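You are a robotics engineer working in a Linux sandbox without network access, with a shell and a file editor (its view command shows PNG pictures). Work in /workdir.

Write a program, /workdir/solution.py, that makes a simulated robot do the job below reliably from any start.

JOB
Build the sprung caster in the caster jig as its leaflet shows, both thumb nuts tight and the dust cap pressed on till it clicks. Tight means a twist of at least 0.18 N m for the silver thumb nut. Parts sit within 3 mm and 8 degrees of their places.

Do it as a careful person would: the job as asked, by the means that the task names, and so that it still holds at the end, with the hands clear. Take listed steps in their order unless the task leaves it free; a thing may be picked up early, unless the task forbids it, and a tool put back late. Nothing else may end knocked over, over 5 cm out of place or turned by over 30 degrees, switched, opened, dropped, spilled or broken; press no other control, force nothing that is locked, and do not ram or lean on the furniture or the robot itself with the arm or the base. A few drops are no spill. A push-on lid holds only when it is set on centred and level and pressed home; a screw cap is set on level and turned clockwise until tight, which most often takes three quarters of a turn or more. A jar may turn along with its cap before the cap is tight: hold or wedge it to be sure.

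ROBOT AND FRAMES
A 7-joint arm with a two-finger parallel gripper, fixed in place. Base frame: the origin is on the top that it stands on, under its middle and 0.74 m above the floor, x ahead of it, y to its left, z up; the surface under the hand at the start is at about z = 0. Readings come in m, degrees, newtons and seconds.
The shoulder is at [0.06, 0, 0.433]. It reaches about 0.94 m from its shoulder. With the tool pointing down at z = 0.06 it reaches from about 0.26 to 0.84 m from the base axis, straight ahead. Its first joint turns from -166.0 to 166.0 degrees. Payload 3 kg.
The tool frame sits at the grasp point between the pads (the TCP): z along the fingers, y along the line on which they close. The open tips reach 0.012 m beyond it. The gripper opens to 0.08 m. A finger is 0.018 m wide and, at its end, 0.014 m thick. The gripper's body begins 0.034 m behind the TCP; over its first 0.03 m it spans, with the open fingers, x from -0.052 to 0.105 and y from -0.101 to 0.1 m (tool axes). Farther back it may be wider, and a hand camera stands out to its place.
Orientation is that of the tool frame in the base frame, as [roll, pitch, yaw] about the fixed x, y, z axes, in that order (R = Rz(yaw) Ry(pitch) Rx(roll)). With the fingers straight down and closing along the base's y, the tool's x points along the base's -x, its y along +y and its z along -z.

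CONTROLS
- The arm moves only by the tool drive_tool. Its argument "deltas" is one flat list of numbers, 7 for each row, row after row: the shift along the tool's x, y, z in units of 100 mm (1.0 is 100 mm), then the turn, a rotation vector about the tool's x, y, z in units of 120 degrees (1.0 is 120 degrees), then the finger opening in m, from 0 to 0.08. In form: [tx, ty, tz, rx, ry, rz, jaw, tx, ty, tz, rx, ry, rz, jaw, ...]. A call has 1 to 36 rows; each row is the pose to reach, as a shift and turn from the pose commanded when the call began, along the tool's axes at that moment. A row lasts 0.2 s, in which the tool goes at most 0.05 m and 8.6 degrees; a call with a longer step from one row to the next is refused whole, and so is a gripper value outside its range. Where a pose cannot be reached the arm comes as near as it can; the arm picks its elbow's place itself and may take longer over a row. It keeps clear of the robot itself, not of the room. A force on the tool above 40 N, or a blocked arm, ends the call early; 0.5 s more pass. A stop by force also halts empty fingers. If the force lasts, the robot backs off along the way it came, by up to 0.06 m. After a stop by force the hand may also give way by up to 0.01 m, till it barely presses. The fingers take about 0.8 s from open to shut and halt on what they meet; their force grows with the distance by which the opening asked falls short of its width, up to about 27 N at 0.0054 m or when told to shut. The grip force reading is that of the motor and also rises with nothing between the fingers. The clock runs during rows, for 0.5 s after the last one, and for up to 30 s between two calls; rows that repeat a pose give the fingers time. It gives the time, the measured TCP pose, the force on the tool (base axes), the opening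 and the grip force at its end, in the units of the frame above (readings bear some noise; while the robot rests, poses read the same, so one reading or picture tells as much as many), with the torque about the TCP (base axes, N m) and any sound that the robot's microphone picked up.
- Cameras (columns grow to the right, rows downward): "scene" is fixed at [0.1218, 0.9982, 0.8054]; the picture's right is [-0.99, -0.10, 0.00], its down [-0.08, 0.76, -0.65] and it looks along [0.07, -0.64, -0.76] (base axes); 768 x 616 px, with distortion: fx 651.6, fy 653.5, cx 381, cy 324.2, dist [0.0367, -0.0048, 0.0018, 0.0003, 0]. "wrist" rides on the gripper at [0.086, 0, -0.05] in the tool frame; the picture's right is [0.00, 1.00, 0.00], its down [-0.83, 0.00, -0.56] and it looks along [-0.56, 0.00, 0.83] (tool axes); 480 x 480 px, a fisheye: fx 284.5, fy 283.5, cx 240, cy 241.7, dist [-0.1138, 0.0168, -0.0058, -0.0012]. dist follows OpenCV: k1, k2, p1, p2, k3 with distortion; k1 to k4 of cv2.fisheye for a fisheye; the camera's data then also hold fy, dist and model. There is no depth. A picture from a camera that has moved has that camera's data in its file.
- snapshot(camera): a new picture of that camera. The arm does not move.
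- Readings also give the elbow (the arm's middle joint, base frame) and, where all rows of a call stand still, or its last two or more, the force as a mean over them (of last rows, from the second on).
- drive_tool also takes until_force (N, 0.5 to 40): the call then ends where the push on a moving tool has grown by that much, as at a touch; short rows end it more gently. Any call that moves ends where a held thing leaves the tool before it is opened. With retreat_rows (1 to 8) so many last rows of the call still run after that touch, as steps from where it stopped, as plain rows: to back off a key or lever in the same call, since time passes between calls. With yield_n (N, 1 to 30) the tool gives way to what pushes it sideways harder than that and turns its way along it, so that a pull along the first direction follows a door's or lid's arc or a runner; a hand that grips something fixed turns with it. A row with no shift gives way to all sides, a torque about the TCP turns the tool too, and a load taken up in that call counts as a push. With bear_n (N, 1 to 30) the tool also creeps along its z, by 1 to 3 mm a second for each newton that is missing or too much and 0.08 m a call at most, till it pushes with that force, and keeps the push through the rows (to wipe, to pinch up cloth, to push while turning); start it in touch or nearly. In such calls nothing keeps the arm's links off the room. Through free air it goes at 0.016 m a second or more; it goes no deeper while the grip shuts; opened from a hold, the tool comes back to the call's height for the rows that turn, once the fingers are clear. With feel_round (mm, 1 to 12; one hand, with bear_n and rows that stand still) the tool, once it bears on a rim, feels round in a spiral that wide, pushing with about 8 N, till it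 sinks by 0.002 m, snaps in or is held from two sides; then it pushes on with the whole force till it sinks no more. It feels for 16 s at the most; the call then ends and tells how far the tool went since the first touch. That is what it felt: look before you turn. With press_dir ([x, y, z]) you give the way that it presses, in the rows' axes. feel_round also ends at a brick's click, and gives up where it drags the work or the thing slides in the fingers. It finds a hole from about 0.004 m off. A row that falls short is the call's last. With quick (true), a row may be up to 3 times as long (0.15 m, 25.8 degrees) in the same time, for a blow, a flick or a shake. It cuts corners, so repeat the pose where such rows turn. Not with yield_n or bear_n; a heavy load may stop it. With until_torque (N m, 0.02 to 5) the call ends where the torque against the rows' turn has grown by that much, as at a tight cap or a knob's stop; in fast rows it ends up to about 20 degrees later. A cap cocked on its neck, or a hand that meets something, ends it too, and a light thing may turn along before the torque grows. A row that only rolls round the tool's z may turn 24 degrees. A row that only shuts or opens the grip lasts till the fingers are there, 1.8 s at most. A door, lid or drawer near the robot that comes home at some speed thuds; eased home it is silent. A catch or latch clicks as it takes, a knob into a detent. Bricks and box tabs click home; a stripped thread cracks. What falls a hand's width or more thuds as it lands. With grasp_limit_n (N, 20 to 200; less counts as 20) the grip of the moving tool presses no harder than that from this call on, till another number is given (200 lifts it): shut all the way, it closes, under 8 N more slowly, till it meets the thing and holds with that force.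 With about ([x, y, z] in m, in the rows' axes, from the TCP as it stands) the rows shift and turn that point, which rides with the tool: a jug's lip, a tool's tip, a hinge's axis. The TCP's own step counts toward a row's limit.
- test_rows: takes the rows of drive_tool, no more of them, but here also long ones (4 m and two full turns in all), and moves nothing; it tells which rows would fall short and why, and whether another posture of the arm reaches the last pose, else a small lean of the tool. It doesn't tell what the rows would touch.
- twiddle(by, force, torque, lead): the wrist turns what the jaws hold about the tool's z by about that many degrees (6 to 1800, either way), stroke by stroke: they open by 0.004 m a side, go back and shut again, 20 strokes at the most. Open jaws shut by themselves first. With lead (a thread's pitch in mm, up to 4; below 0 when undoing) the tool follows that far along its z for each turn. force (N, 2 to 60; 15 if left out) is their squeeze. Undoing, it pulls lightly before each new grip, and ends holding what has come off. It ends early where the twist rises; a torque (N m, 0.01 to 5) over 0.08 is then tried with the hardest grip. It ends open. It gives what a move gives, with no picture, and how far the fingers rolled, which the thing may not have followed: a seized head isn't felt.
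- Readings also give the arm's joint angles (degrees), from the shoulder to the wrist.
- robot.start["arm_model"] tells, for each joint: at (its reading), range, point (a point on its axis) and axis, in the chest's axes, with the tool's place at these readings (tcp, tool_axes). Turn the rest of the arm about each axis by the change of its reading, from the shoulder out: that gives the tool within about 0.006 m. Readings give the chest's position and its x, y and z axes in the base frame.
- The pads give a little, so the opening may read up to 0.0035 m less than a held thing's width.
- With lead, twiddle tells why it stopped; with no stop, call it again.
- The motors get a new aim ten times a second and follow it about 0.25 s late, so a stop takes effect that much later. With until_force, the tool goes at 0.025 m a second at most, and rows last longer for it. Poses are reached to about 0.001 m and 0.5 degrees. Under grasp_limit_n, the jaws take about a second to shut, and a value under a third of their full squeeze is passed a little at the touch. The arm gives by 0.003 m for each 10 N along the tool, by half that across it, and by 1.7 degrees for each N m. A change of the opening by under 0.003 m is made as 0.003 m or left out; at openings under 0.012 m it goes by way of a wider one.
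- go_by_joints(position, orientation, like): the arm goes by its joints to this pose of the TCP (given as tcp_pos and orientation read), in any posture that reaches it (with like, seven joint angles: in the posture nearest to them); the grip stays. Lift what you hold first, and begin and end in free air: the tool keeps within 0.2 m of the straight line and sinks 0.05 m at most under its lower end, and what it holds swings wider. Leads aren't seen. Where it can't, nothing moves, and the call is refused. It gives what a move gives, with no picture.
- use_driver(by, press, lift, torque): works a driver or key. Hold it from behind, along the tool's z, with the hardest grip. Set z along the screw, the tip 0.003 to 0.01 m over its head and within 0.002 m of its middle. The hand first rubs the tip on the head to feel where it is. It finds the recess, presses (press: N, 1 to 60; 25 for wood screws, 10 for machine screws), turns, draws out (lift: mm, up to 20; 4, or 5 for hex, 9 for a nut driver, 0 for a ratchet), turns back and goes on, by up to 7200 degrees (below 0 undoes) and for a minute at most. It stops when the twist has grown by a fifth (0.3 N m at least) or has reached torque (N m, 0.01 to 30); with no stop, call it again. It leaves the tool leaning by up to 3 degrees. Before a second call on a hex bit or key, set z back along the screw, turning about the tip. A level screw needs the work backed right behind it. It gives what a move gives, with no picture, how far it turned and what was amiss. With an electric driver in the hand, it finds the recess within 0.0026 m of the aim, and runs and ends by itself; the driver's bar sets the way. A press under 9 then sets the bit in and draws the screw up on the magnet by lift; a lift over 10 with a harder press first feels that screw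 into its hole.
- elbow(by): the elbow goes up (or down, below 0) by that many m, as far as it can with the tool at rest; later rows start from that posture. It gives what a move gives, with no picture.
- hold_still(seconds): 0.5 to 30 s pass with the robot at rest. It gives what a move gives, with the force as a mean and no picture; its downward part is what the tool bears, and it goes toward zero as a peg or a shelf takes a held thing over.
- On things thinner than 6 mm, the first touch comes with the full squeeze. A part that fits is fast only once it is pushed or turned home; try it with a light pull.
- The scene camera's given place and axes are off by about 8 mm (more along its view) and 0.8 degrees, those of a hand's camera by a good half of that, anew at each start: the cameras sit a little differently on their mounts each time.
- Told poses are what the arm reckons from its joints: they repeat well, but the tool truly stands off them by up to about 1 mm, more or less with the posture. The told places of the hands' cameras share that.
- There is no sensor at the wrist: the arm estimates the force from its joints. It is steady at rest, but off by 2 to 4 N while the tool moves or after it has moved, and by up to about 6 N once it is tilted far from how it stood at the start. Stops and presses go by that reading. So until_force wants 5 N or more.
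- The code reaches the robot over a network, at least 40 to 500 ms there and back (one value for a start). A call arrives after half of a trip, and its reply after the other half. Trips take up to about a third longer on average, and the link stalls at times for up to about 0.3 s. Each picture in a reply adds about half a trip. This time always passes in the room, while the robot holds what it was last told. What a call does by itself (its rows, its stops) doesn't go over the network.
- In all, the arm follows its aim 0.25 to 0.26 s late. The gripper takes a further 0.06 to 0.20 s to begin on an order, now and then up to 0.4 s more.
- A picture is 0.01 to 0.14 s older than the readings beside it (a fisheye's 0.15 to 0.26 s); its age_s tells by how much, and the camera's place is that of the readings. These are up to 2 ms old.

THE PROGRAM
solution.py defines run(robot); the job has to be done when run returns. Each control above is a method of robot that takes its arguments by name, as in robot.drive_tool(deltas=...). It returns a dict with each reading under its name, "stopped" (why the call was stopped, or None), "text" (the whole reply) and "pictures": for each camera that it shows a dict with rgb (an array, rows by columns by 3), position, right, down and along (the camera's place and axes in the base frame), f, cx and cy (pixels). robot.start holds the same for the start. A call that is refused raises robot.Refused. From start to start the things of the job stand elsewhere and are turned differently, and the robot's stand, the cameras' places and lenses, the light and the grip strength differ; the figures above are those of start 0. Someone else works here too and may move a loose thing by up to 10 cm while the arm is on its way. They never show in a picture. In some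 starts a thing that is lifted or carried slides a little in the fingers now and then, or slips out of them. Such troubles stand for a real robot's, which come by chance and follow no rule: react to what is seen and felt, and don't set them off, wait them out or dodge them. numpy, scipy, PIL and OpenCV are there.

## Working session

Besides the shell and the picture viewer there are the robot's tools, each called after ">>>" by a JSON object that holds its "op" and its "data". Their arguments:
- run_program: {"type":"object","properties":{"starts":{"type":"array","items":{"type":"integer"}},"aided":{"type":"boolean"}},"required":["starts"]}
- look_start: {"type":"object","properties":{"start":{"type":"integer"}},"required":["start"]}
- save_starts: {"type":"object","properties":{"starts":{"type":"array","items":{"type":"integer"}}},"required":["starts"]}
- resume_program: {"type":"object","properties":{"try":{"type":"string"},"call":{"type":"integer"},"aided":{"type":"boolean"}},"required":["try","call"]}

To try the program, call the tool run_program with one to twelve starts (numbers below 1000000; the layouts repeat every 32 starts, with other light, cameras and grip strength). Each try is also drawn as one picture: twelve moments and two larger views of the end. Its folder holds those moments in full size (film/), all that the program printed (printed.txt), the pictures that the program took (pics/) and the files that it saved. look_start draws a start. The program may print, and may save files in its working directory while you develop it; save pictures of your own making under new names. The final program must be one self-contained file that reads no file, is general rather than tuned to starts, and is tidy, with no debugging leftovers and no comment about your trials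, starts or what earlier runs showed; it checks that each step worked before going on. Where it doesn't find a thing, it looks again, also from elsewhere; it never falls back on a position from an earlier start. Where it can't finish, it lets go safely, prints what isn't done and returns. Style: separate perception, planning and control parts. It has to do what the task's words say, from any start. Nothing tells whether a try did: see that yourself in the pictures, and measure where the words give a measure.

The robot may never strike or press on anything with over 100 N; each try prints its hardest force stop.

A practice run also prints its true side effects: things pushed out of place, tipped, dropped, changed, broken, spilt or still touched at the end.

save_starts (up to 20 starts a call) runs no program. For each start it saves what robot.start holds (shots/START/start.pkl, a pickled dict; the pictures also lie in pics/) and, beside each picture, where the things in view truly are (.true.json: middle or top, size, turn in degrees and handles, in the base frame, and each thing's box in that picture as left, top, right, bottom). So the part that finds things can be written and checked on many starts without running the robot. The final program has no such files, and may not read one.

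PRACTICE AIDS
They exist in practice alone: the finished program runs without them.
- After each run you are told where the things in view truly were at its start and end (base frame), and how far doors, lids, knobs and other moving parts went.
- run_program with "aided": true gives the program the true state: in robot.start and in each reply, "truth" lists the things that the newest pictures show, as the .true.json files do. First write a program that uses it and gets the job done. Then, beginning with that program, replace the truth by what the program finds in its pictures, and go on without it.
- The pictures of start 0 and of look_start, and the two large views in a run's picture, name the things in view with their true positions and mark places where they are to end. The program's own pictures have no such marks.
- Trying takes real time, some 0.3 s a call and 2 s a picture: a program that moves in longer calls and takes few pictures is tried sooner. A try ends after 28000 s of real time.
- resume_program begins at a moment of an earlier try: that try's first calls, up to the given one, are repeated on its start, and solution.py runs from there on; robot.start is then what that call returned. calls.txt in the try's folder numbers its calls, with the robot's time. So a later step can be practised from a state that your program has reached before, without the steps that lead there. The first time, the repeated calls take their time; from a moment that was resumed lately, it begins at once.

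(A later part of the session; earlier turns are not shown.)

>>> {"op": "run_program", "data": {"starts": [256,258,261,262,263,265,267,268,269,270,271,272], "aided": true}}

```text
start 256: the program ran to its end; ended at 1260 s after 824 calls; force stops 0; side effects: none; picture: runs/045_start256/film.png
truly, at the start (base frame, m): studded fork leg middle [0.109, 0.552, 0.036], turned 172.0 degrees; plain fork leg middle [0.258, 0.047, 0.021], turned -54.0 degrees; gold axle spacer middle [0.258, 0.73, 0.022], turned -85.0 degrees; blue-sealed bearing middle [0.327, 0.737, 0.022], turned -85.0 degrees; gold axle spacer middle [0.263, 0.676, 0.022], turned -85.0 degrees; blue-sealed bearing middle [0.332, 0.682, 0.022], turned -85.0 degrees; black crush tube middle [0.191, 0.582, 0.023], turned -85.0 degrees; yellow urethane wheel middle [0.17, 0.435, 0.015], turned 58.0 degrees; green bumper middle [0.342, 0.488, 0.02], turned 100.0 degrees; fork crown middle [0.312, 0.09, 0.03], turned 148.0 degrees; stem barrel middle [0.343, 0.176, 0.026], turned -68.0 degrees; silver thumb nut middle [0.24, 0.28, 0.008], turned -137.0 degrees; silver thumb nut middle [0.377, 0.331, 0.008], turned 93.0 degrees; black dust cap middle [0.377, 0.128, 0.026], turned 132.0 degrees; caster leaflet middle [0.592, 0.411, 0.133], turned -96.0 degrees; narrow caster kitting board middle [0.314, 0.088, 0.012], turned -54.0 degrees
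truly, at the end (base frame, m): studded fork leg middle [0.281, 0.395, 0.06], turned -90.0 degrees; plain fork leg middle [0.281, 0.394, 0.077], turned -90.0 degrees; yellow urethane wheel middle [0.276, 0.427, 0.054], turned 8.0 degrees; green bumper middle [0.266, 0.359, 0.054], turned 12.0 degrees; fork crown middle [0.293, 0.328, 0.054], turned -89.0 degrees; stem barrel middle [0.292, 0.304, 0.054], turned -3.0 degrees; silver thumb nut middle [0.294, 0.365, 0.096], turned -113.0 degrees; silver thumb nut middle [0.275, 0.427, 0.096], turned 32.0 degrees; black dust cap middle [0.288, 0.276, 0.009], turned -109.0 degrees; caster leaflet middle [0.592, 0.411, 0.133], turned -96.0 degrees; narrow caster kitting board middle [0.314, 0.088, 0.012], turned -54.0 degrees; wide caster kitting board middle [0.265, 0.651, 0.012], turned -85.0 degrees
plain leg: the plain leg has slipped out of the fingers
dust cap: the cap has slipped out of the fingers
dust cap: no cap can be found
dust cap: no cap can be found
dust cap: no cap can be found
dust cap: no cap can be found
dust cap: no cap can be found
", line 21, in g
    b=before(*a,**k) if before else None
      ~~~~~~^^^^^^^^
  File "/workdir/dev/tracing.py", line 90, in budget
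    if STATE['searches']>6: raise RuntimeError('too many searches')
                            ^^^^^^^^^^^^^^^^^^^^^^^^^^^^^^^^^^^^^^^
RuntimeError: too many searches

real 2034s cpu 235s

start 258: the program ran to its end; ended at 828 s after 454 calls; force stops 0; side effects: none; picture: runs/045_start258/film.png
truly, at the start (base frame, m): studded fork leg middle [0.435, 0.086, 0.032], turned -118.0 degrees; plain fork leg middle [0.783, 0.154, 0.021], turned 5.0 degrees; gold axle spacer middle [0.244, 0.245, 0.022], turned 1.0 degrees; blue-sealed bearing middle [0.243, 0.315, 0.022], turned 1.0 degrees; gold axle spacer middle [0.299, 0.246, 0.022], turned 1.0 degrees; blue-sealed bearing middle [0.298, 0.316, 0.022], turned 1.0 degrees; black crush tube middle [0.387, 0.167, 0.023], turned 1.0 degrees; yellow urethane wheel middle [0.526, 0.368, 0.015], turned 53.0 degrees; green bumper middle [0.355, 0.343, 0.03], turned 35.0 degrees; fork crown middle [0.774, 0.222, 0.03], turned -153.0 degrees; stem barrel middle [0.716, 0.292, 0.026], turned -9.0 degrees; silver thumb nut middle [0.204, 0.162, 0.008], turned 75.0 degrees; silver thumb nut middle [0.627, 0.357, 0.008], turned -113.0 degrees; black dust cap middle [0.775, 0.298, 0.026], turned -169.0 degrees; wide caster kitting board middle [0.324, 0.246, 0.012], turned 1.0 degrees; narrow caster kitting board middle [0.777, 0.222, 0.012], turned 5.0 degrees
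truly, at the end (base frame, m): studded fork leg middle [0.505, 0.281, 0.06], turned 0.0 degrees; plain fork leg middle [0.506, 0.281, 0.077], turned 0.0 degrees; yellow urethane wheel middle [0.474, 0.275, 0.054], turned 38.0 degrees; green bumper middle [0.542, 0.266, 0.054], turned 53.0 degrees; fork crown middle [0.572, 0.293, 0.054], turned -4.0 degrees; stem barrel middle [0.596, 0.294, 0.054], turned 91.0 degrees; silver thumb nut middle [0.535, 0.293, 0.096], turned -29.0 degrees; silver thumb nut middle [0.473, 0.275, 0.096], turned -126.0 degrees; black dust cap middle [0.624, 0.295, 0.054], turned 89.0 degrees; narrow caster kitting board middle [0.777, 0.222, 0.012], turned 5.0 degrees; wide caster kitting board middle [0.325, 0.245, 0.012], turned 1.0 degrees; caster leaflet middle [0.538, 0.617, 0.133], turned 13.0 degrees
The caster is built.
real 1580s cpu 111s

start 261: the program ran to its end; ended at 800 s after 558 calls; force stops 0; side effects: none; picture: runs/045_start261/film.png
truly, at the start (base frame, m): studded fork leg middle [0.303, 0.151, 0.032], turned 17.0 degrees; plain fork leg middle [0.709, -0.472, 0.021], turned -32.0 degrees; gold axle spacer middle [0.328, 0.087, 0.022], turned -58.0 degrees; blue-sealed bearing middle [0.387, 0.124, 0.022], turned -58.0 degrees; gold axle spacer middle [0.357, 0.04, 0.022], turned -58.0 degrees; blue-sealed bearing middle [0.416, 0.078, 0.022], turned -58.0 degrees; black crush tube middle [0.336, -0.076, 0.023], turned -58.0 degrees; yellow urethane wheel middle [0.715, -0.058, 0.015], turned -27.0 degrees; green bumper middle [0.474, -0.116, 0.02], turned -169.0 degrees; fork crown middle [0.744, -0.412, 0.03], turned 169.0 degrees; stem barrel middle [0.741, -0.322, 0.026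], turned -47.0 degrees; silver thumb nut middle [0.595, -0.095, 0.008], turned 144.0 degrees; silver thumb nut middle [0.663, -0.221, 0.008], turned -44.0 degrees; black dust cap middle [0.791, -0.353, 0.026], turned 154.0 degrees; wide caster kitting board middle [0.371, 0.019, 0.012], turned -58.0 degrees; caster leaflet middle [0.819, 0.09, 0.133], turned -39.0 degrees
truly, at the end (base frame, m): studded fork leg middle [0.556, -0.159, 0.06], turned -45.0 degrees; plain fork leg middle [0.556, -0.159, 0.077], turned -45.0 degrees; yellow urethane wheel middle [0.529, -0.141, 0.054], turned -46.0 degrees; green bumper middle [0.571, -0.195, 0.054], turned 102.0 degrees; fork crown middle [0.612, -0.197, 0.054], turned -39.0 degrees; stem barrel middle [0.629, -0.213, 0.054], turned 46.0 degrees; silver thumb nut middle [0.586, -0.171, 0.096], turned 124.0 degrees; silver thumb nut middle [0.529, -0.14, 0.096], turned -22.0 degrees; black dust cap middle [0.649, -0.232, 0.054], turned -135.0 degrees; narrow caster kitting board middle [0.746, -0.414, 0.012], turned -32.0 degrees; caster leaflet middle [0.819, 0.09, 0.133], turned -39.0 degrees; wide caster kitting board middle [0.371, 0.019, 0.012], turned -58.0 degrees
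lower spacer: the spacer has slipped out of the fingers
The caster is built.
real 1580s cpu 132s

start 262: the program ran to its end; ended at 740 s after 490 calls; force stops 0; side effects: none; picture: runs/045_start262/film.png
truly, at the start (base frame, m): studded fork leg middle [0.748, 0.285, 0.032], turned -44.0 degrees; plain fork leg middle [0.28, -0.149, 0.021], turned -137.0 degrees; gold axle spacer middle [0.65, 0.232, 0.022], turned -144.0 degrees; blue-sealed bearing middle [0.692, 0.175, 0.022], turned -144.0 degrees; gold axle spacer middle [0.606, 0.199, 0.022], turned -144.0 degrees; blue-sealed bearing middle [0.647, 0.143, 0.022], turned -144.0 degrees; black crush tube middle [0.488, 0.212, 0.023], turned -144.0 degrees; yellow urethane wheel middle [0.66, -0.004, 0.015], turned 69.0 degrees; green bumper middle [0.338, -0.013, 0.02], turned 98.0 degrees; fork crown middle [0.329, -0.197, 0.03], turned 65.0 degrees; stem barrel middle [0.418, -0.217, 0.026], turned -151.0 degrees; silver thumb nut middle [0.648, 0.354, 0.008], turned 54.0 degrees; silver thumb nut middle [0.24, -0.325, 0.008], turned 116.0 degrees; black dust cap middle [0.375, -0.257, 0.026], turned 49.0 degrees; wide caster kitting board middle [0.586, 0.184, 0.012], turned -144.0 degrees
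truly, at the end (base frame, m): studded fork leg middle [0.442, 0.045, 0.06], turned -136.0 degrees; plain fork leg middle [0.442, 0.045, 0.077], turned -136.0 degrees; yellow urethane wheel middle [0.46, 0.072, 0.054], turned 64.0 degrees; green bumper middle [0.405, 0.031, 0.054], turned 84.0 degrees; fork crown middle [0.404, -0.011, 0.054], turned -134.0 degrees; stem barrel middle [0.387, -0.029, 0.054], turned 160.0 degrees; silver thumb nut middle [0.461, 0.072, 0.096], turned 26.0 degrees; silver thumb nut middle [0.429, 0.016, 0.096], turned -160.0 degrees; black dust cap middle [0.368, -0.049, 0.054], turned -54.0 degrees; narrow caster kitting board middle [0.327, -0.199, 0.012], turned -137.0 degrees; wide caster kitting board middle [0.586, 0.184, 0.012], turned -144.0 degrees; caster leaflet middle [0.682, -0.244, 0.133], turned -139.0 degrees
The caster is built.
real 1478s cpu 109s

start 263: the program ran to its end; ended at 695 s after 426 calls; force stops 0; side effects: none; picture: runs/045_start263/film.png
truly, at the start (base frame, m): studded fork leg middle [0.53, 0.417, 0.049], turned 113.0 degrees; plain fork leg middle [0.312, -0.044, 0.021], turned -124.0 degrees; gold axle spacer middle [0.634, 0.436, 0.022], turned -114.0 degrees; blue-sealed bearing middle [0.698, 0.408, 0.022], turned -114.0 degrees; gold axle spacer middle [0.612, 0.386, 0.022], turned -114.0 degrees; blue-sealed bearing middle [0.676, 0.358, 0.022], turned -114.0 degrees; black crush tube middle [0.504, 0.339, 0.023], turned -114.0 degrees; yellow urethane wheel middle [0.492, 0.044, 0.015], turned 76.0 degrees; green bumper middle [0.548, 0.117, 0.02], turned 176.0 degrees; fork crown middle [0.371, -0.08, 0.03], turned 78.0 degrees; stem barrel middle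 [0.462, -0.079, 0.026], turned -138.0 degrees; silver thumb nut middle [0.694, 0.103, 0.008], turned 24.0 degrees; silver thumb nut middle [0.323, 0.163, 0.008], turned 20.0 degrees; black dust cap middle [0.429, -0.128, 0.026], turned 63.0 degrees; narrow caster kitting board middle [0.369, -0.083, 0.012], turned -124.0 degrees; wide caster kitting board middle [0.602, 0.363, 0.012], turned -114.0 degrees
truly, at the end (base frame, m): studded fork leg middle [0.478, 0.151, 0.06], turned -135.0 degrees; plain fork leg middle [0.478, 0.151, 0.077], turned -134.0 degrees; yellow urethane wheel middle [0.497, 0.178, 0.054], turned 28.0 degrees; green bumper middle [0.442, 0.136, 0.054], turned -23.0 degrees; fork crown middle [0.439, 0.096, 0.054], turned -130.0 degrees; stem barrel middle [0.421, 0.079, 0.054], turned -49.0 degrees; silver thumb nut middle [0.465, 0.121, 0.096], turned 39.0 degrees; silver thumb nut middle [0.496, 0.178, 0.096], turned 6.0 degrees; black dust cap middle [0.401, 0.061, 0.054], turned 139.0 degrees; narrow caster kitting board middle [0.369, -0.083, 0.012], turned -124.0 degrees; wide caster kitting board middle [0.602, 0.363, 0.012], turned -114.0 degrees; caster leaflet middle [0.722, -0.153, 0.133], turned -136.0 degrees
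The caster is built.
real 1486s cpu 113s

start 265: the program ran to its end; ended at 648 s after 353 calls; force stops 0; side effects: none; picture: runs/045_start265/film.png
truly, at the start (base frame, m): studded fork leg middle [0.498, -0.279, 0.032], turned -138.0 degrees; plain fork leg middle [0.18, -0.248, 0.021], turned -177.0 degrees; gold axle spacer middle [0.721, -0.173, 0.022], turned -175.0 degrees; blue-sealed bearing middle [0.727, -0.242, 0.022], turned -175.0 degrees; gold axle spacer middle [0.666, -0.177, 0.022], turned -175.0 degrees; blue-sealed bearing middle [0.672, -0.247, 0.022], turned -175.0 degrees; black crush tube middle [0.572, -0.105, 0.023], turned -175.0 degrees; yellow urethane wheel middle [0.384, -0.045, 0.015], turned -5.0 degrees; green bumper middle [0.829, -0.155, 0.02], turned -23.0 degrees; fork crown middle [0.187, -0.317, 0.03], turned 23.0 degrees; stem barrel middle [0.242, -0.389, 0.026], turned 166.0 degrees; silver thumb nut middle [0.401, -0.332, 0.008], turned 153.0 degrees; silver thumb nut middle [0.025, -0.309, 0.008], turned -123.0 degrees; black dust cap middle [0.183, -0.392, 0.026], turned 30.0 degrees; caster leaflet middle [0.405, -0.565, 0.133], turned 178.0 degrees; narrow caster kitting board middle [0.184, -0.317, 0.012], turned -177.0 degrees
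truly, at the end (base frame, m): studded fork leg middle [0.442, -0.18, 0.06], turned -180.0 degrees; plain fork leg middle [0.443, -0.18, 0.077], turned 180.0 degrees; yellow urethane wheel middle [0.475, -0.174, 0.054], turned -19.0 degrees; green bumper middle [0.406, -0.166, 0.054], turned 50.0 degrees; fork crown middle [0.375, -0.193, 0.054], turned -179.0 degrees; stem barrel middle [0.242, -0.389, 0.026], turned 143.0 degrees; silver thumb nut middle [0.474, -0.174, 0.096], turned 166.0 degrees; silver thumb nut middle [0.025, -0.309, 0.008], turned -123.0 degrees; black dust cap middle [0.183, -0.392, 0.026], turned 13.0 degrees; narrow caster kitting board middle [0.184, -0.317, 0.012], turned -177.0 degrees
pivot nut: the hand can't get at the nut
pivot nut: there is no place to look from
pivot nut: there is no place to look from
pivot nut: there is no place to look from
pivot nut: there is no place to look from
pivot nut: there is no place to look from
pivot nut: there is no place to look from
pivot nut: there is no place to look from
pivot nut: there is no place to look from
pivot nut: there is no place to look from
pivot nut: there is no place to look from
pivot nut: there is no place to look from
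Not finished: the pivot nut could not be fitted. Not fitted: pivot nut, barrel, dust cap.
real 1201s cpu 125s

start 267: the program ran to its end; ended at 891 s after 498 calls; force stops 0; side effects: none; picture: runs/045_start267/film.png
truly, at the start (base frame, m): studded fork leg middle [0.249, 0.778, 0.032], turned 45.0 degrees; plain fork leg middle [0.244, 0.077, 0.021], turned -82.0 degrees; gold axle spacer middle [0.295, 0.695, 0.022], turned -90.0 degrees; blue-sealed bearing middle [0.365, 0.695, 0.022], turned -90.0 degrees; gold axle spacer middle [0.295, 0.64, 0.022], turned -90.0 degrees; blue-sealed bearing middle [0.365, 0.64, 0.022], turned -90.0 degrees; black crush tube middle [0.215, 0.553, 0.023], turned -90.0 degrees; yellow urethane wheel middle [0.363, 0.394, 0.015], turned -135.0 degrees; green bumper middle [0.214, 0.24, 0.02], turned 163.0 degrees; fork crown middle [0.312, 0.089, 0.03], turned 119.0 degrees; stem barrel middle [0.379, 0.15, 0.026], turned -97.0 degrees; silver thumb nut middle [0.365, 0.488, 0.008], turned -31.0 degrees; silver thumb nut middle [0.162, 0.294, 0.008], turned 8.0 degrees; black dust cap middle [0.387, 0.091, 0.026], turned 104.0 degrees; caster leaflet middle [0.643, 0.297, 0.133], turned -96.0 degrees; narrow caster kitting board middle [0.312, 0.086, 0.012], turned -82.0 degrees
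truly, at the end (base frame, m): studded fork leg middle [0.281, 0.394, 0.06], turned -90.0 degrees; plain fork leg middle [0.281, 0.394, 0.077], turned -90.0 degrees; yellow urethane wheel middle [0.275, 0.427, 0.054], turned -47.0 degrees; green bumper middle [0.265, 0.358, 0.054], turned 84.0 degrees; fork crown middle [0.292, 0.328, 0.054], turned -89.0 degrees; stem barrel middle [0.292, 0.303, 0.054], turned -7.0 degrees; silver thumb nut middle [0.275, 0.427, 0.096], turned -31.0 degrees; silver thumb nut middle [0.293, 0.364, 0.096], turned -49.0 degrees; black dust cap middle [0.292, 0.276, 0.054], turned -155.0 degrees; narrow caster kitting board middle [0.31, 0.101, 0.012], turned -70.0 degrees; wide caster kitting board middle [0.295, 0.615, 0.012], turned -90.0 degrees; caster leaflet middle [0.643, 0.297, 0.133], turned -96.0 degrees
pivot nut: the nut is not where it was
The caster is built.
real 1592s cpu 135s

start 268: the program ran to its end; ended at 861 s after 524 calls; force stops 0; side effects: none; picture: runs/045_start268/film.png
truly, at the start (base frame, m): studded fork leg middle [0.578, 0.08, 0.032], turned -3.0 degrees; plain fork leg middle [0.782, 0.301, 0.021], turned 16.0 degrees; gold axle spacer middle [0.255, 0.245, 0.022], turned 0.0 degrees; blue-sealed bearing middle [0.255, 0.315, 0.022], turned 0.0 degrees; gold axle spacer middle [0.31, 0.245, 0.022], turned 0.0 degrees; blue-sealed bearing middle [0.31, 0.315, 0.022], turned 0.0 degrees; black crush tube middle [0.397, 0.165, 0.023], turned 0.0 degrees; yellow urethane wheel middle [0.324, 0.023, 0.015], turned 88.0 degrees; green bumper middle [0.304, 0.211, 0.03], turned -2.0 degrees; fork crown middle [0.76, 0.367, 0.03], turned -142.0 degrees; stem barrel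 middle [0.691, 0.425, 0.026], turned 1.0 degrees; silver thumb nut middle [0.194, 0.294, 0.008], turned -13.0 degrees; silver thumb nut middle [0.673, 0.138, 0.008], turned 82.0 degrees; black dust cap middle [0.747, 0.441, 0.026], turned -158.0 degrees; wide caster kitting board middle [0.335, 0.245, 0.012], turned 0.0 degrees
truly, at the end (base frame, m): studded fork leg middle [0.558, 0.231, 0.06], turned 0.0 degrees; plain fork leg middle [0.558, 0.232, 0.077], turned 0.0 degrees; gold axle spacer middle [0.526, 0.225, 0.07], turned -27.0 degrees; blue-sealed bearing middle [0.526, 0.225, 0.062], turned -45.0 degrees; yellow urethane wheel middle [0.526, 0.226, 0.054], turned 103.0 degrees; green bumper middle [0.594, 0.216, 0.054], turned 30.0 degrees; fork crown middle [0.625, 0.243, 0.054], turned 1.0 degrees; stem barrel middle [0.691, 0.425, 0.026], turned -24.0 degrees; silver thumb nut middle [0.163, 0.354, 0.008], turned -15.0 degrees; silver thumb nut middle [0.526, 0.225, 0.096], turned 53.0 degrees; black dust cap middle [0.747, 0.441, 0.026], turned -155.0 degrees; red ball grip middle [0.057, 0.33, 0.037], turned 0.0 degrees; black thumb nut middle [-0.01, 0.333, 0.026], turned 0.0 degrees; grey brake cover middle [0.025, 0.225, 0.021], turned 0.0 degrees; wide caster kitting board middle [0.336, 0.244, 0.012], turned 0.0 degrees; black thumb nut middle [-0.07, 0.333, 0.026], turned 0.0 degrees
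pivot nut: the nut is not where it was
pivot nut: the hand can't get at the nut
pivot nut: the hand can't get at the nut
pivot nut: the hand can't get at the nut
pivot nut: the hand can't get at the nut
pivot nut: the hand can't get at the nut
pivot nut: the hand can't get at the nut
pivot nut: the hand can't get at the nut
pivot nut: the hand can't get at the nut
pivot nut: the hand can't get at the nut
pivot nut: the hand can't get at the nut
pivot nut: the hand can't get at the nut
Not finished: the pivot nut could not be fitted. Not fitted: pivot nut, barrel, dust cap.
real 1502s cpu 176s

start 269: the program ran to its end; ended at 777 s after 446 calls; force stops 0; side effects: none; picture: runs/045_start269/film.png
truly, at the start (base frame, m): studded fork leg middle [0.487, 0.345, 0.037], turned -87.0 degrees; plain fork leg middle [0.296, -0.143, 0.021], turned -122.0 degrees; gold axle spacer middle [0.669, 0.299, 0.022], turned -136.0 degrees; blue-sealed bearing middle [0.717, 0.248, 0.022], turned -136.0 degrees; gold axle spacer middle [0.629, 0.26, 0.022], turned -136.0 degrees; blue-sealed bearing middle [0.678, 0.21, 0.022], turned -136.0 degrees; black crush tube middle [0.511, 0.257, 0.023], turned -136.0 degrees; yellow urethane wheel middle [0.61, -0.058, 0.015], turned -174.0 degrees; green bumper middle [0.572, -0.135, 0.02], turned -25.0 degrees; fork crown middle [0.356, -0.177, 0.03], turned 80.0 degrees; stem barrel middle [0.447, -0.172, 0.026], turned -136.0 degrees; silver thumb nut middle [0.756, 0.32, 0.008], turned -160.0 degrees; silver thumb nut middle [0.29, 0.057, 0.008], turned -178.0 degrees; black dust cap middle [0.416, -0.223, 0.026], turned 65.0 degrees
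truly, at the end (base frame, m): studded fork leg middle [0.478, 0.08, 0.06], turned -135.0 degrees; plain fork leg middle [0.478, 0.08, 0.077], turned -135.0 degrees; yellow urethane wheel middle [0.497, 0.107, 0.054], turned -129.0 degrees; green bumper middle [0.442, 0.066, 0.054], turned -43.0 degrees; fork crown middle [0.439, 0.025, 0.054], turned -136.0 degrees; stem barrel middle [0.422, 0.008, 0.054], turned -47.0 degrees; silver thumb nut middle [0.465, 0.05, 0.096], turned -177.0 degrees; silver thumb nut middle [0.496, 0.107, 0.096], turned -155.0 degrees; black dust cap middle [0.402, -0.011, 0.054], turned -59.0 degrees; narrow caster kitting board middle [0.354, -0.179, 0.012], turned -122.0 degrees; caster leaflet middle [0.7, -0.21, 0.133], turned -138.0 degrees; wide caster kitting board middle [0.611, 0.243, 0.012], turned -136.0 degrees
The caster is built.
real 1429s cpu 105s

start 270: the program ran to its end; ended at 759 s after 468 calls; force stops 0; side effects: none; picture: runs/045_start270/film.png
truly, at the start (base frame, m): studded fork leg middle [0.321, 0.463, 0.032], turned 134.0 degrees; plain fork leg middle [0.741, 0.163, 0.021], turned 7.0 degrees; gold axle spacer middle [0.173, 0.299, 0.022], turned -1.0 degrees; blue-sealed bearing middle [0.175, 0.369, 0.022], turned -1.0 degrees; gold axle spacer middle [0.228, 0.298, 0.022], turned -1.0 degrees; blue-sealed bearing middle [0.23, 0.368, 0.022], turned -1.0 degrees; black crush tube middle [0.314, 0.216, 0.023], turned -1.0 degrees; yellow urethane wheel middle [0.454, 0.185, 0.015], turned -179.0 degrees; green bumper middle [0.352, 0.108, 0.02], turned -110.0 degrees; fork crown middle [0.73, 0.231, 0.03], turned -151.0 degrees; stem barrel middle [0.67, 0.299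, 0.026], turned -7.0 degrees; silver thumb nut middle [0.357, 0.362, 0.018], turned 180.0 degrees; silver thumb nut middle [0.609, 0.446, 0.008], turned 143.0 degrees; black dust cap middle [0.728, 0.306, 0.026], turned -167.0 degrees; narrow caster kitting board middle [0.733, 0.231, 0.012], turned 7.0 degrees
truly, at the end (base frame, m): studded fork leg middle [0.505, 0.281, 0.06], turned 0.0 degrees; plain fork leg middle [0.506, 0.281, 0.077], turned 0.0 degrees; yellow urethane wheel middle [0.473, 0.275, 0.054], turned -179.0 degrees; green bumper middle [0.541, 0.266, 0.054], turned -50.0 degrees; fork crown middle [0.572, 0.292, 0.054], turned 0.0 degrees; stem barrel middle [0.596, 0.292, 0.054], turned -88.0 degrees; silver thumb nut middle [0.473, 0.275, 0.096], turned 165.0 degrees; silver thumb nut middle [0.535, 0.293, 0.096], turned 144.0 degrees; black dust cap middle [0.624, 0.292, 0.054], turned 86.0 degrees; narrow caster kitting board middle [0.733, 0.231, 0.012], turned 7.0 degrees; wide caster kitting board middle [0.253, 0.298, 0.012], turned -1.0 degrees; caster leaflet middle [0.611, 0.653, 0.133], turned 5.0 degrees
bumper: the bumper is not where it was
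The caster is built.
real 1513s cpu 136s

start 271: the program ran to its end; ended at 639 s after 447 calls; force stops 0; side effects: none; picture: runs/045_start271/film.png
truly, at the start (base frame, m): studded fork leg middle [0.465, 0.126, 0.032], turned -76.0 degrees; plain fork leg middle [0.709, 0.146, 0.021], turned -9.0 degrees; gold axle spacer middle [0.166, 0.301, 0.022], turned -1.0 degrees; blue-sealed bearing middle [0.167, 0.371, 0.022], turned -1.0 degrees; gold axle spacer middle [0.221, 0.301, 0.022], turned -1.0 degrees; blue-sealed bearing middle [0.222, 0.371, 0.022], turned -1.0 degrees; black crush tube middle [0.307, 0.219, 0.023], turned -1.0 degrees; yellow urethane wheel middle [0.525, 0.389, 0.015], turned -109.0 degrees; green bumper middle [0.359, 0.47, 0.02], turned 55.0 degrees; fork crown middle [0.716, 0.215, 0.03], turned -167.0 degrees; stem barrel middle [0.677, 0.297, 0.026], turned -23.0 degrees; silver thumb nut middle [0.572, 0.152, 0.008], turned -27.0 degrees; silver thumb nut middle [0.687, 0.468, 0.008], turned -146.0 degrees; black dust cap middle [0.735, 0.288, 0.026], turned 178.0 degrees; narrow caster kitting board middle [0.719, 0.214, 0.012], turned -9.0 degrees; wide caster kitting board middle [0.246, 0.3, 0.012], turned -1.0 degrees
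truly, at the end (base frame, m): studded fork leg middle [0.505, 0.281, 0.06], turned 0.0 degrees; plain fork leg middle [0.505, 0.281, 0.077], turned 0.0 degrees; yellow urethane wheel middle [0.474, 0.275, 0.054], turned -110.0 degrees; green bumper middle [0.542, 0.266, 0.054], turned -50.0 degrees; fork crown middle [0.572, 0.293, 0.054], turned 1.0 degrees; stem barrel middle [0.596, 0.293, 0.054], turned 55.0 degrees; silver thumb nut middle [0.473, 0.275, 0.096], turned -12.0 degrees; silver thumb nut middle [0.535, 0.293, 0.096], turned -135.0 degrees; black dust cap middle [0.624, 0.292, 0.054], turned 59.0 degrees; narrow caster kitting board middle [0.719, 0.214, 0.012], turned -9.0 degrees; caster leaflet middle [0.601, 0.615, 0.133], turned -3.0 degrees; wide caster kitting board middle [0.246, 0.3, 0.012], turned -1.0 degrees
The caster is built.
real 1408s cpu 110s

start 272: the program ran to its end; ended at 1266 s after 857 calls; force stops 0; side effects: none; picture: runs/045_start272/film.png
truly, at the start (base frame, m): studded fork leg middle [0.494, 0.294, 0.032], turned 41.0 degrees; plain fork leg middle [0.231, 0.004, 0.021], turned -136.0 degrees; gold axle spacer middle [0.754, 0.318, 0.022], turned -139.0 degrees; blue-sealed bearing middle [0.801, 0.265, 0.022], turned -139.0 degrees; gold axle spacer middle [0.713, 0.281, 0.022], turned -139.0 degrees; blue-sealed bearing middle [0.759, 0.229, 0.022], turned -139.0 degrees; black crush tube middle [0.595, 0.284, 0.023], turned -139.0 degrees; yellow urethane wheel middle [0.59, 0.064, 0.015], turned 15.0 degrees; green bumper middle [0.656, 0.363, 0.03], turned -126.0 degrees; fork crown middle [0.281, -0.044, 0.03], turned 66.0 degrees; stem barrel middle [0.37, -0.062,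 0.026], turned -150.0 degrees; silver thumb nut middle [0.694, 0.433, 0.008], turned -125.0 degrees; silver thumb nut middle [0.474, 0.026, 0.008], turned 160.0 degrees; black dust cap middle [0.328, -0.103, 0.026], turned 50.0 degrees; narrow caster kitting board middle [0.279, -0.046, 0.012], turned -136.0 degrees; wide caster kitting board middle [0.694, 0.265, 0.012], turned -139.0 degrees
truly, at the end (base frame, m): studded fork leg middle [0.513, 0.116, 0.06], turned -135.0 degrees; plain fork leg middle [0.513, 0.116, 0.077], turned -135.0 degrees; yellow urethane wheel middle [0.532, 0.142, 0.054], turned 92.0 degrees; green bumper middle [0.477, 0.1, 0.054], turned 124.0 degrees; fork crown middle [0.474, 0.061, 0.054], turned -134.0 degrees; stem barrel middle [0.455, 0.042, 0.054], turned 134.0 degrees; silver thumb nut middle [0.501, 0.086, 0.096], turned -151.0 degrees; silver thumb nut middle [0.531, 0.143, 0.096], turned 169.0 degrees; black dust cap middle [0.37, 0.255, 0.016], turned -21.0 degrees; narrow caster kitting board middle [0.279, -0.046, 0.012], turned -136.0 degrees; wide caster kitting board middle [0.694, 0.265, 0.012], turned -139.0 degrees
dust cap: the cap is not where it was
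Not finished: the dust cap could not be fitted. Not fitted: dust cap.
real 2496s cpu 176s
```

```bash
cd /workdir/dev; F="grep -v -e track_in_hand -e track_board -e _descend.lag -e test_rows"; W=180 ./lg 045_start256 '===== dust cap' 36 | $F; echo; W=180 ./lg 045_start265 '===== pivot nut' 30 | $F
```

```text
[460 t683] ===== dust cap real 1353 cpu 116 peak 309MB now 189
[463 t686] track_assembly v463 d[0.2 0. 0.] r[-0. -0. -0.2] TT 
[466 t690] track cap v466 True d[-0. -0. -0.2] r[-0.1 -0.1 -0.4] s0.75 TRUE[-0.9 0.8 0.6] tilt 90 
[466 t690] inspect cap v466 d[0.2 0.2 -0.2] r[-0.1 -0.1 -0.3] at [377.9 127.2 25.4] tilt 90 steady True s0.66 TRUE[-0.9 0.8 0.6] tilt 90 
[469 t693] track cap v466,469 True d[0.3 0.1 -0.6] r[-0.2 -0.2 -0.1] s0.77 TRUE[-1.2 0.6 1.2] tilt 90 
[472 t697] track cap v466,469,472 True d[0. 0.1 0.] r[-0.1 -0.1 0.3] s0.73 TRUE[-1.2 0.5 1.2] tilt 90 
[474 t699] grasp cap True style ('across', 100, 3) w30.8 twist 104 lean 11 (14s)
[478 t705] drive stopped in row 9: the held thing left the tool; the commanded pose is F[-1.4 -0.3 1.8] w0.0 {} thud  
[478 t705] travel !! the arm stopped on its way: stopped in row 9: the held thing left the tool; the commanded pose is now the measured one
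[481 t709] _check_hold !! the cap has slipped out of the fingers
[484 t711] track_assembly v484 d[0.2 -0.3 0.] r[0. -0. -0.3] TT 
[493 t719] sightings cap  
[548 t807] sightings cap  (10s)
[548 t807] search cap (124s)
[551 t819] track_assembly v551 d[0.7 0.6 0.] r[0. -0. 0.] TT 
[560 t828] sightings cap  
[616 t920] sightings cap  (9s)
[616 t920] search cap (129s)
[619 t932] track_assembly v619 d[-0. 0.2 0.] r[0. -0. -0.1] TT 
[628 t941] sightings cap  
[684 t1035] sightings cap  (8s)
[684 t1035] search cap (131s)
[687 t1047] track_assembly v687 d[0.1 0.1 0.] r[0. -0. 0.1] TT 
[696 t1056] sightings cap  
[752 t1146] search cap (113s)
[755 t1153] track_assembly v755 d[-0.2 0. 0.] r[0. -0. -0.] TT 
[765 t1164] sightings cap  
[820 t1248] search cap (103s)
[823 t1257] track_assembly v823 d[0.3 -0. 0.] r[0. -0. 0.] TT 
[824 t1260] Traceback (most recent call last):
 File "/workdir/dev/tracing.py", line 101, in traced_run
 try: lib.run(STATE['R'])
 File "/workdir/src/90_job.py", line 169, in run

[339 t596] ===== pivot nut real 1106 cpu 92 peak 301MB now 177
[339 t596] travel NO WAY to [25.6 -286.1 88.] twist 5 lean 0 
[349 t609] travel NO WAY to [20.7 -280.8 54.2] twist 17 lean 0 
[352 t616] inspect nut v342,352 d[-0.2 0.3 0.] r[-0. -0. 0.3] at [24.8 -309. 7.8] steady True s0.54 TRUE[0.2 0. 0.2] (20s)
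[352 t616] _make_way !! the hand can't get at the nut
[352 t616] travel NO WAY to [420.6 -252. 193.] twist -46 lean 0 
[352 t616] travel NO WAY to [389.8 -248.5 193.] twist -74 lean 0 
[352 t616] travel NO WAY to [449.1 -239.5 193.] twist -20 lean 0 
[352 t616] travel NO WAY to [418.2 -236.3 172.5] twist -48 lean 15 
[352 t616] travel NO WAY to [364.8 -230.1 193.] twist -104 lean 0 
[352 t616] travel NO WAY to [419.6 -245.1 232.4] twist -47 lean 0 
[352 t616] travel NO WAY to [467.5 -214.5 193.] twist 6 lean 0 
[352 t616] travel NO WAY to [415. -215. 181.3] twist -50 lean 0 
[352 t616] travel NO WAY to [439.2 -227.1 172.5] twist -20 lean 15 
[352 t616] travel NO WAY to [395.6 -233.7 172.5] twist -77 lean 15 
[352 t616] travel NO WAY to [420.6 -252. 193.] twist -46 lean 0 
[352 t616] travel NO WAY to [389.8 -248.5 193.] twist -74 lean 0 
[352 t616] travel NO WAY to [449.1 -239.5 193.] twist -20 lean 0 
[352 t616] travel NO WAY to [418.2 -236.3 172.5] twist -48 lean 15 
[352 t616] travel NO WAY to [364.8 -230.1 193.] twist -104 lean 0 
[352 t616] travel NO WAY to [419.6 -245.1 232.4] twist -47 lean 0 
[352 t616] travel NO WAY to [467.5 -214.5 193.] twist 6 lean 0 
[352 t616] travel NO WAY to [415. -215. 181.3] twist -50 lean 0 
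[352 t616] travel NO WAY to [439.2 -227.1 172.5] twist -20 lean 15 
[352 t616] travel NO WAY to [395.6 -233.7 172.5] twist -77 lean 15 
[352 t616] travel NO WAY to [420.6 -252. 193.] twist -46 lean 0 
[352 t616] travel NO WAY to [389.8 -248.5 193.] twist -74 lean 0 
[352 t616] travel NO WAY to [449.1 -239.5 193.] twist -20 lean 0 
```

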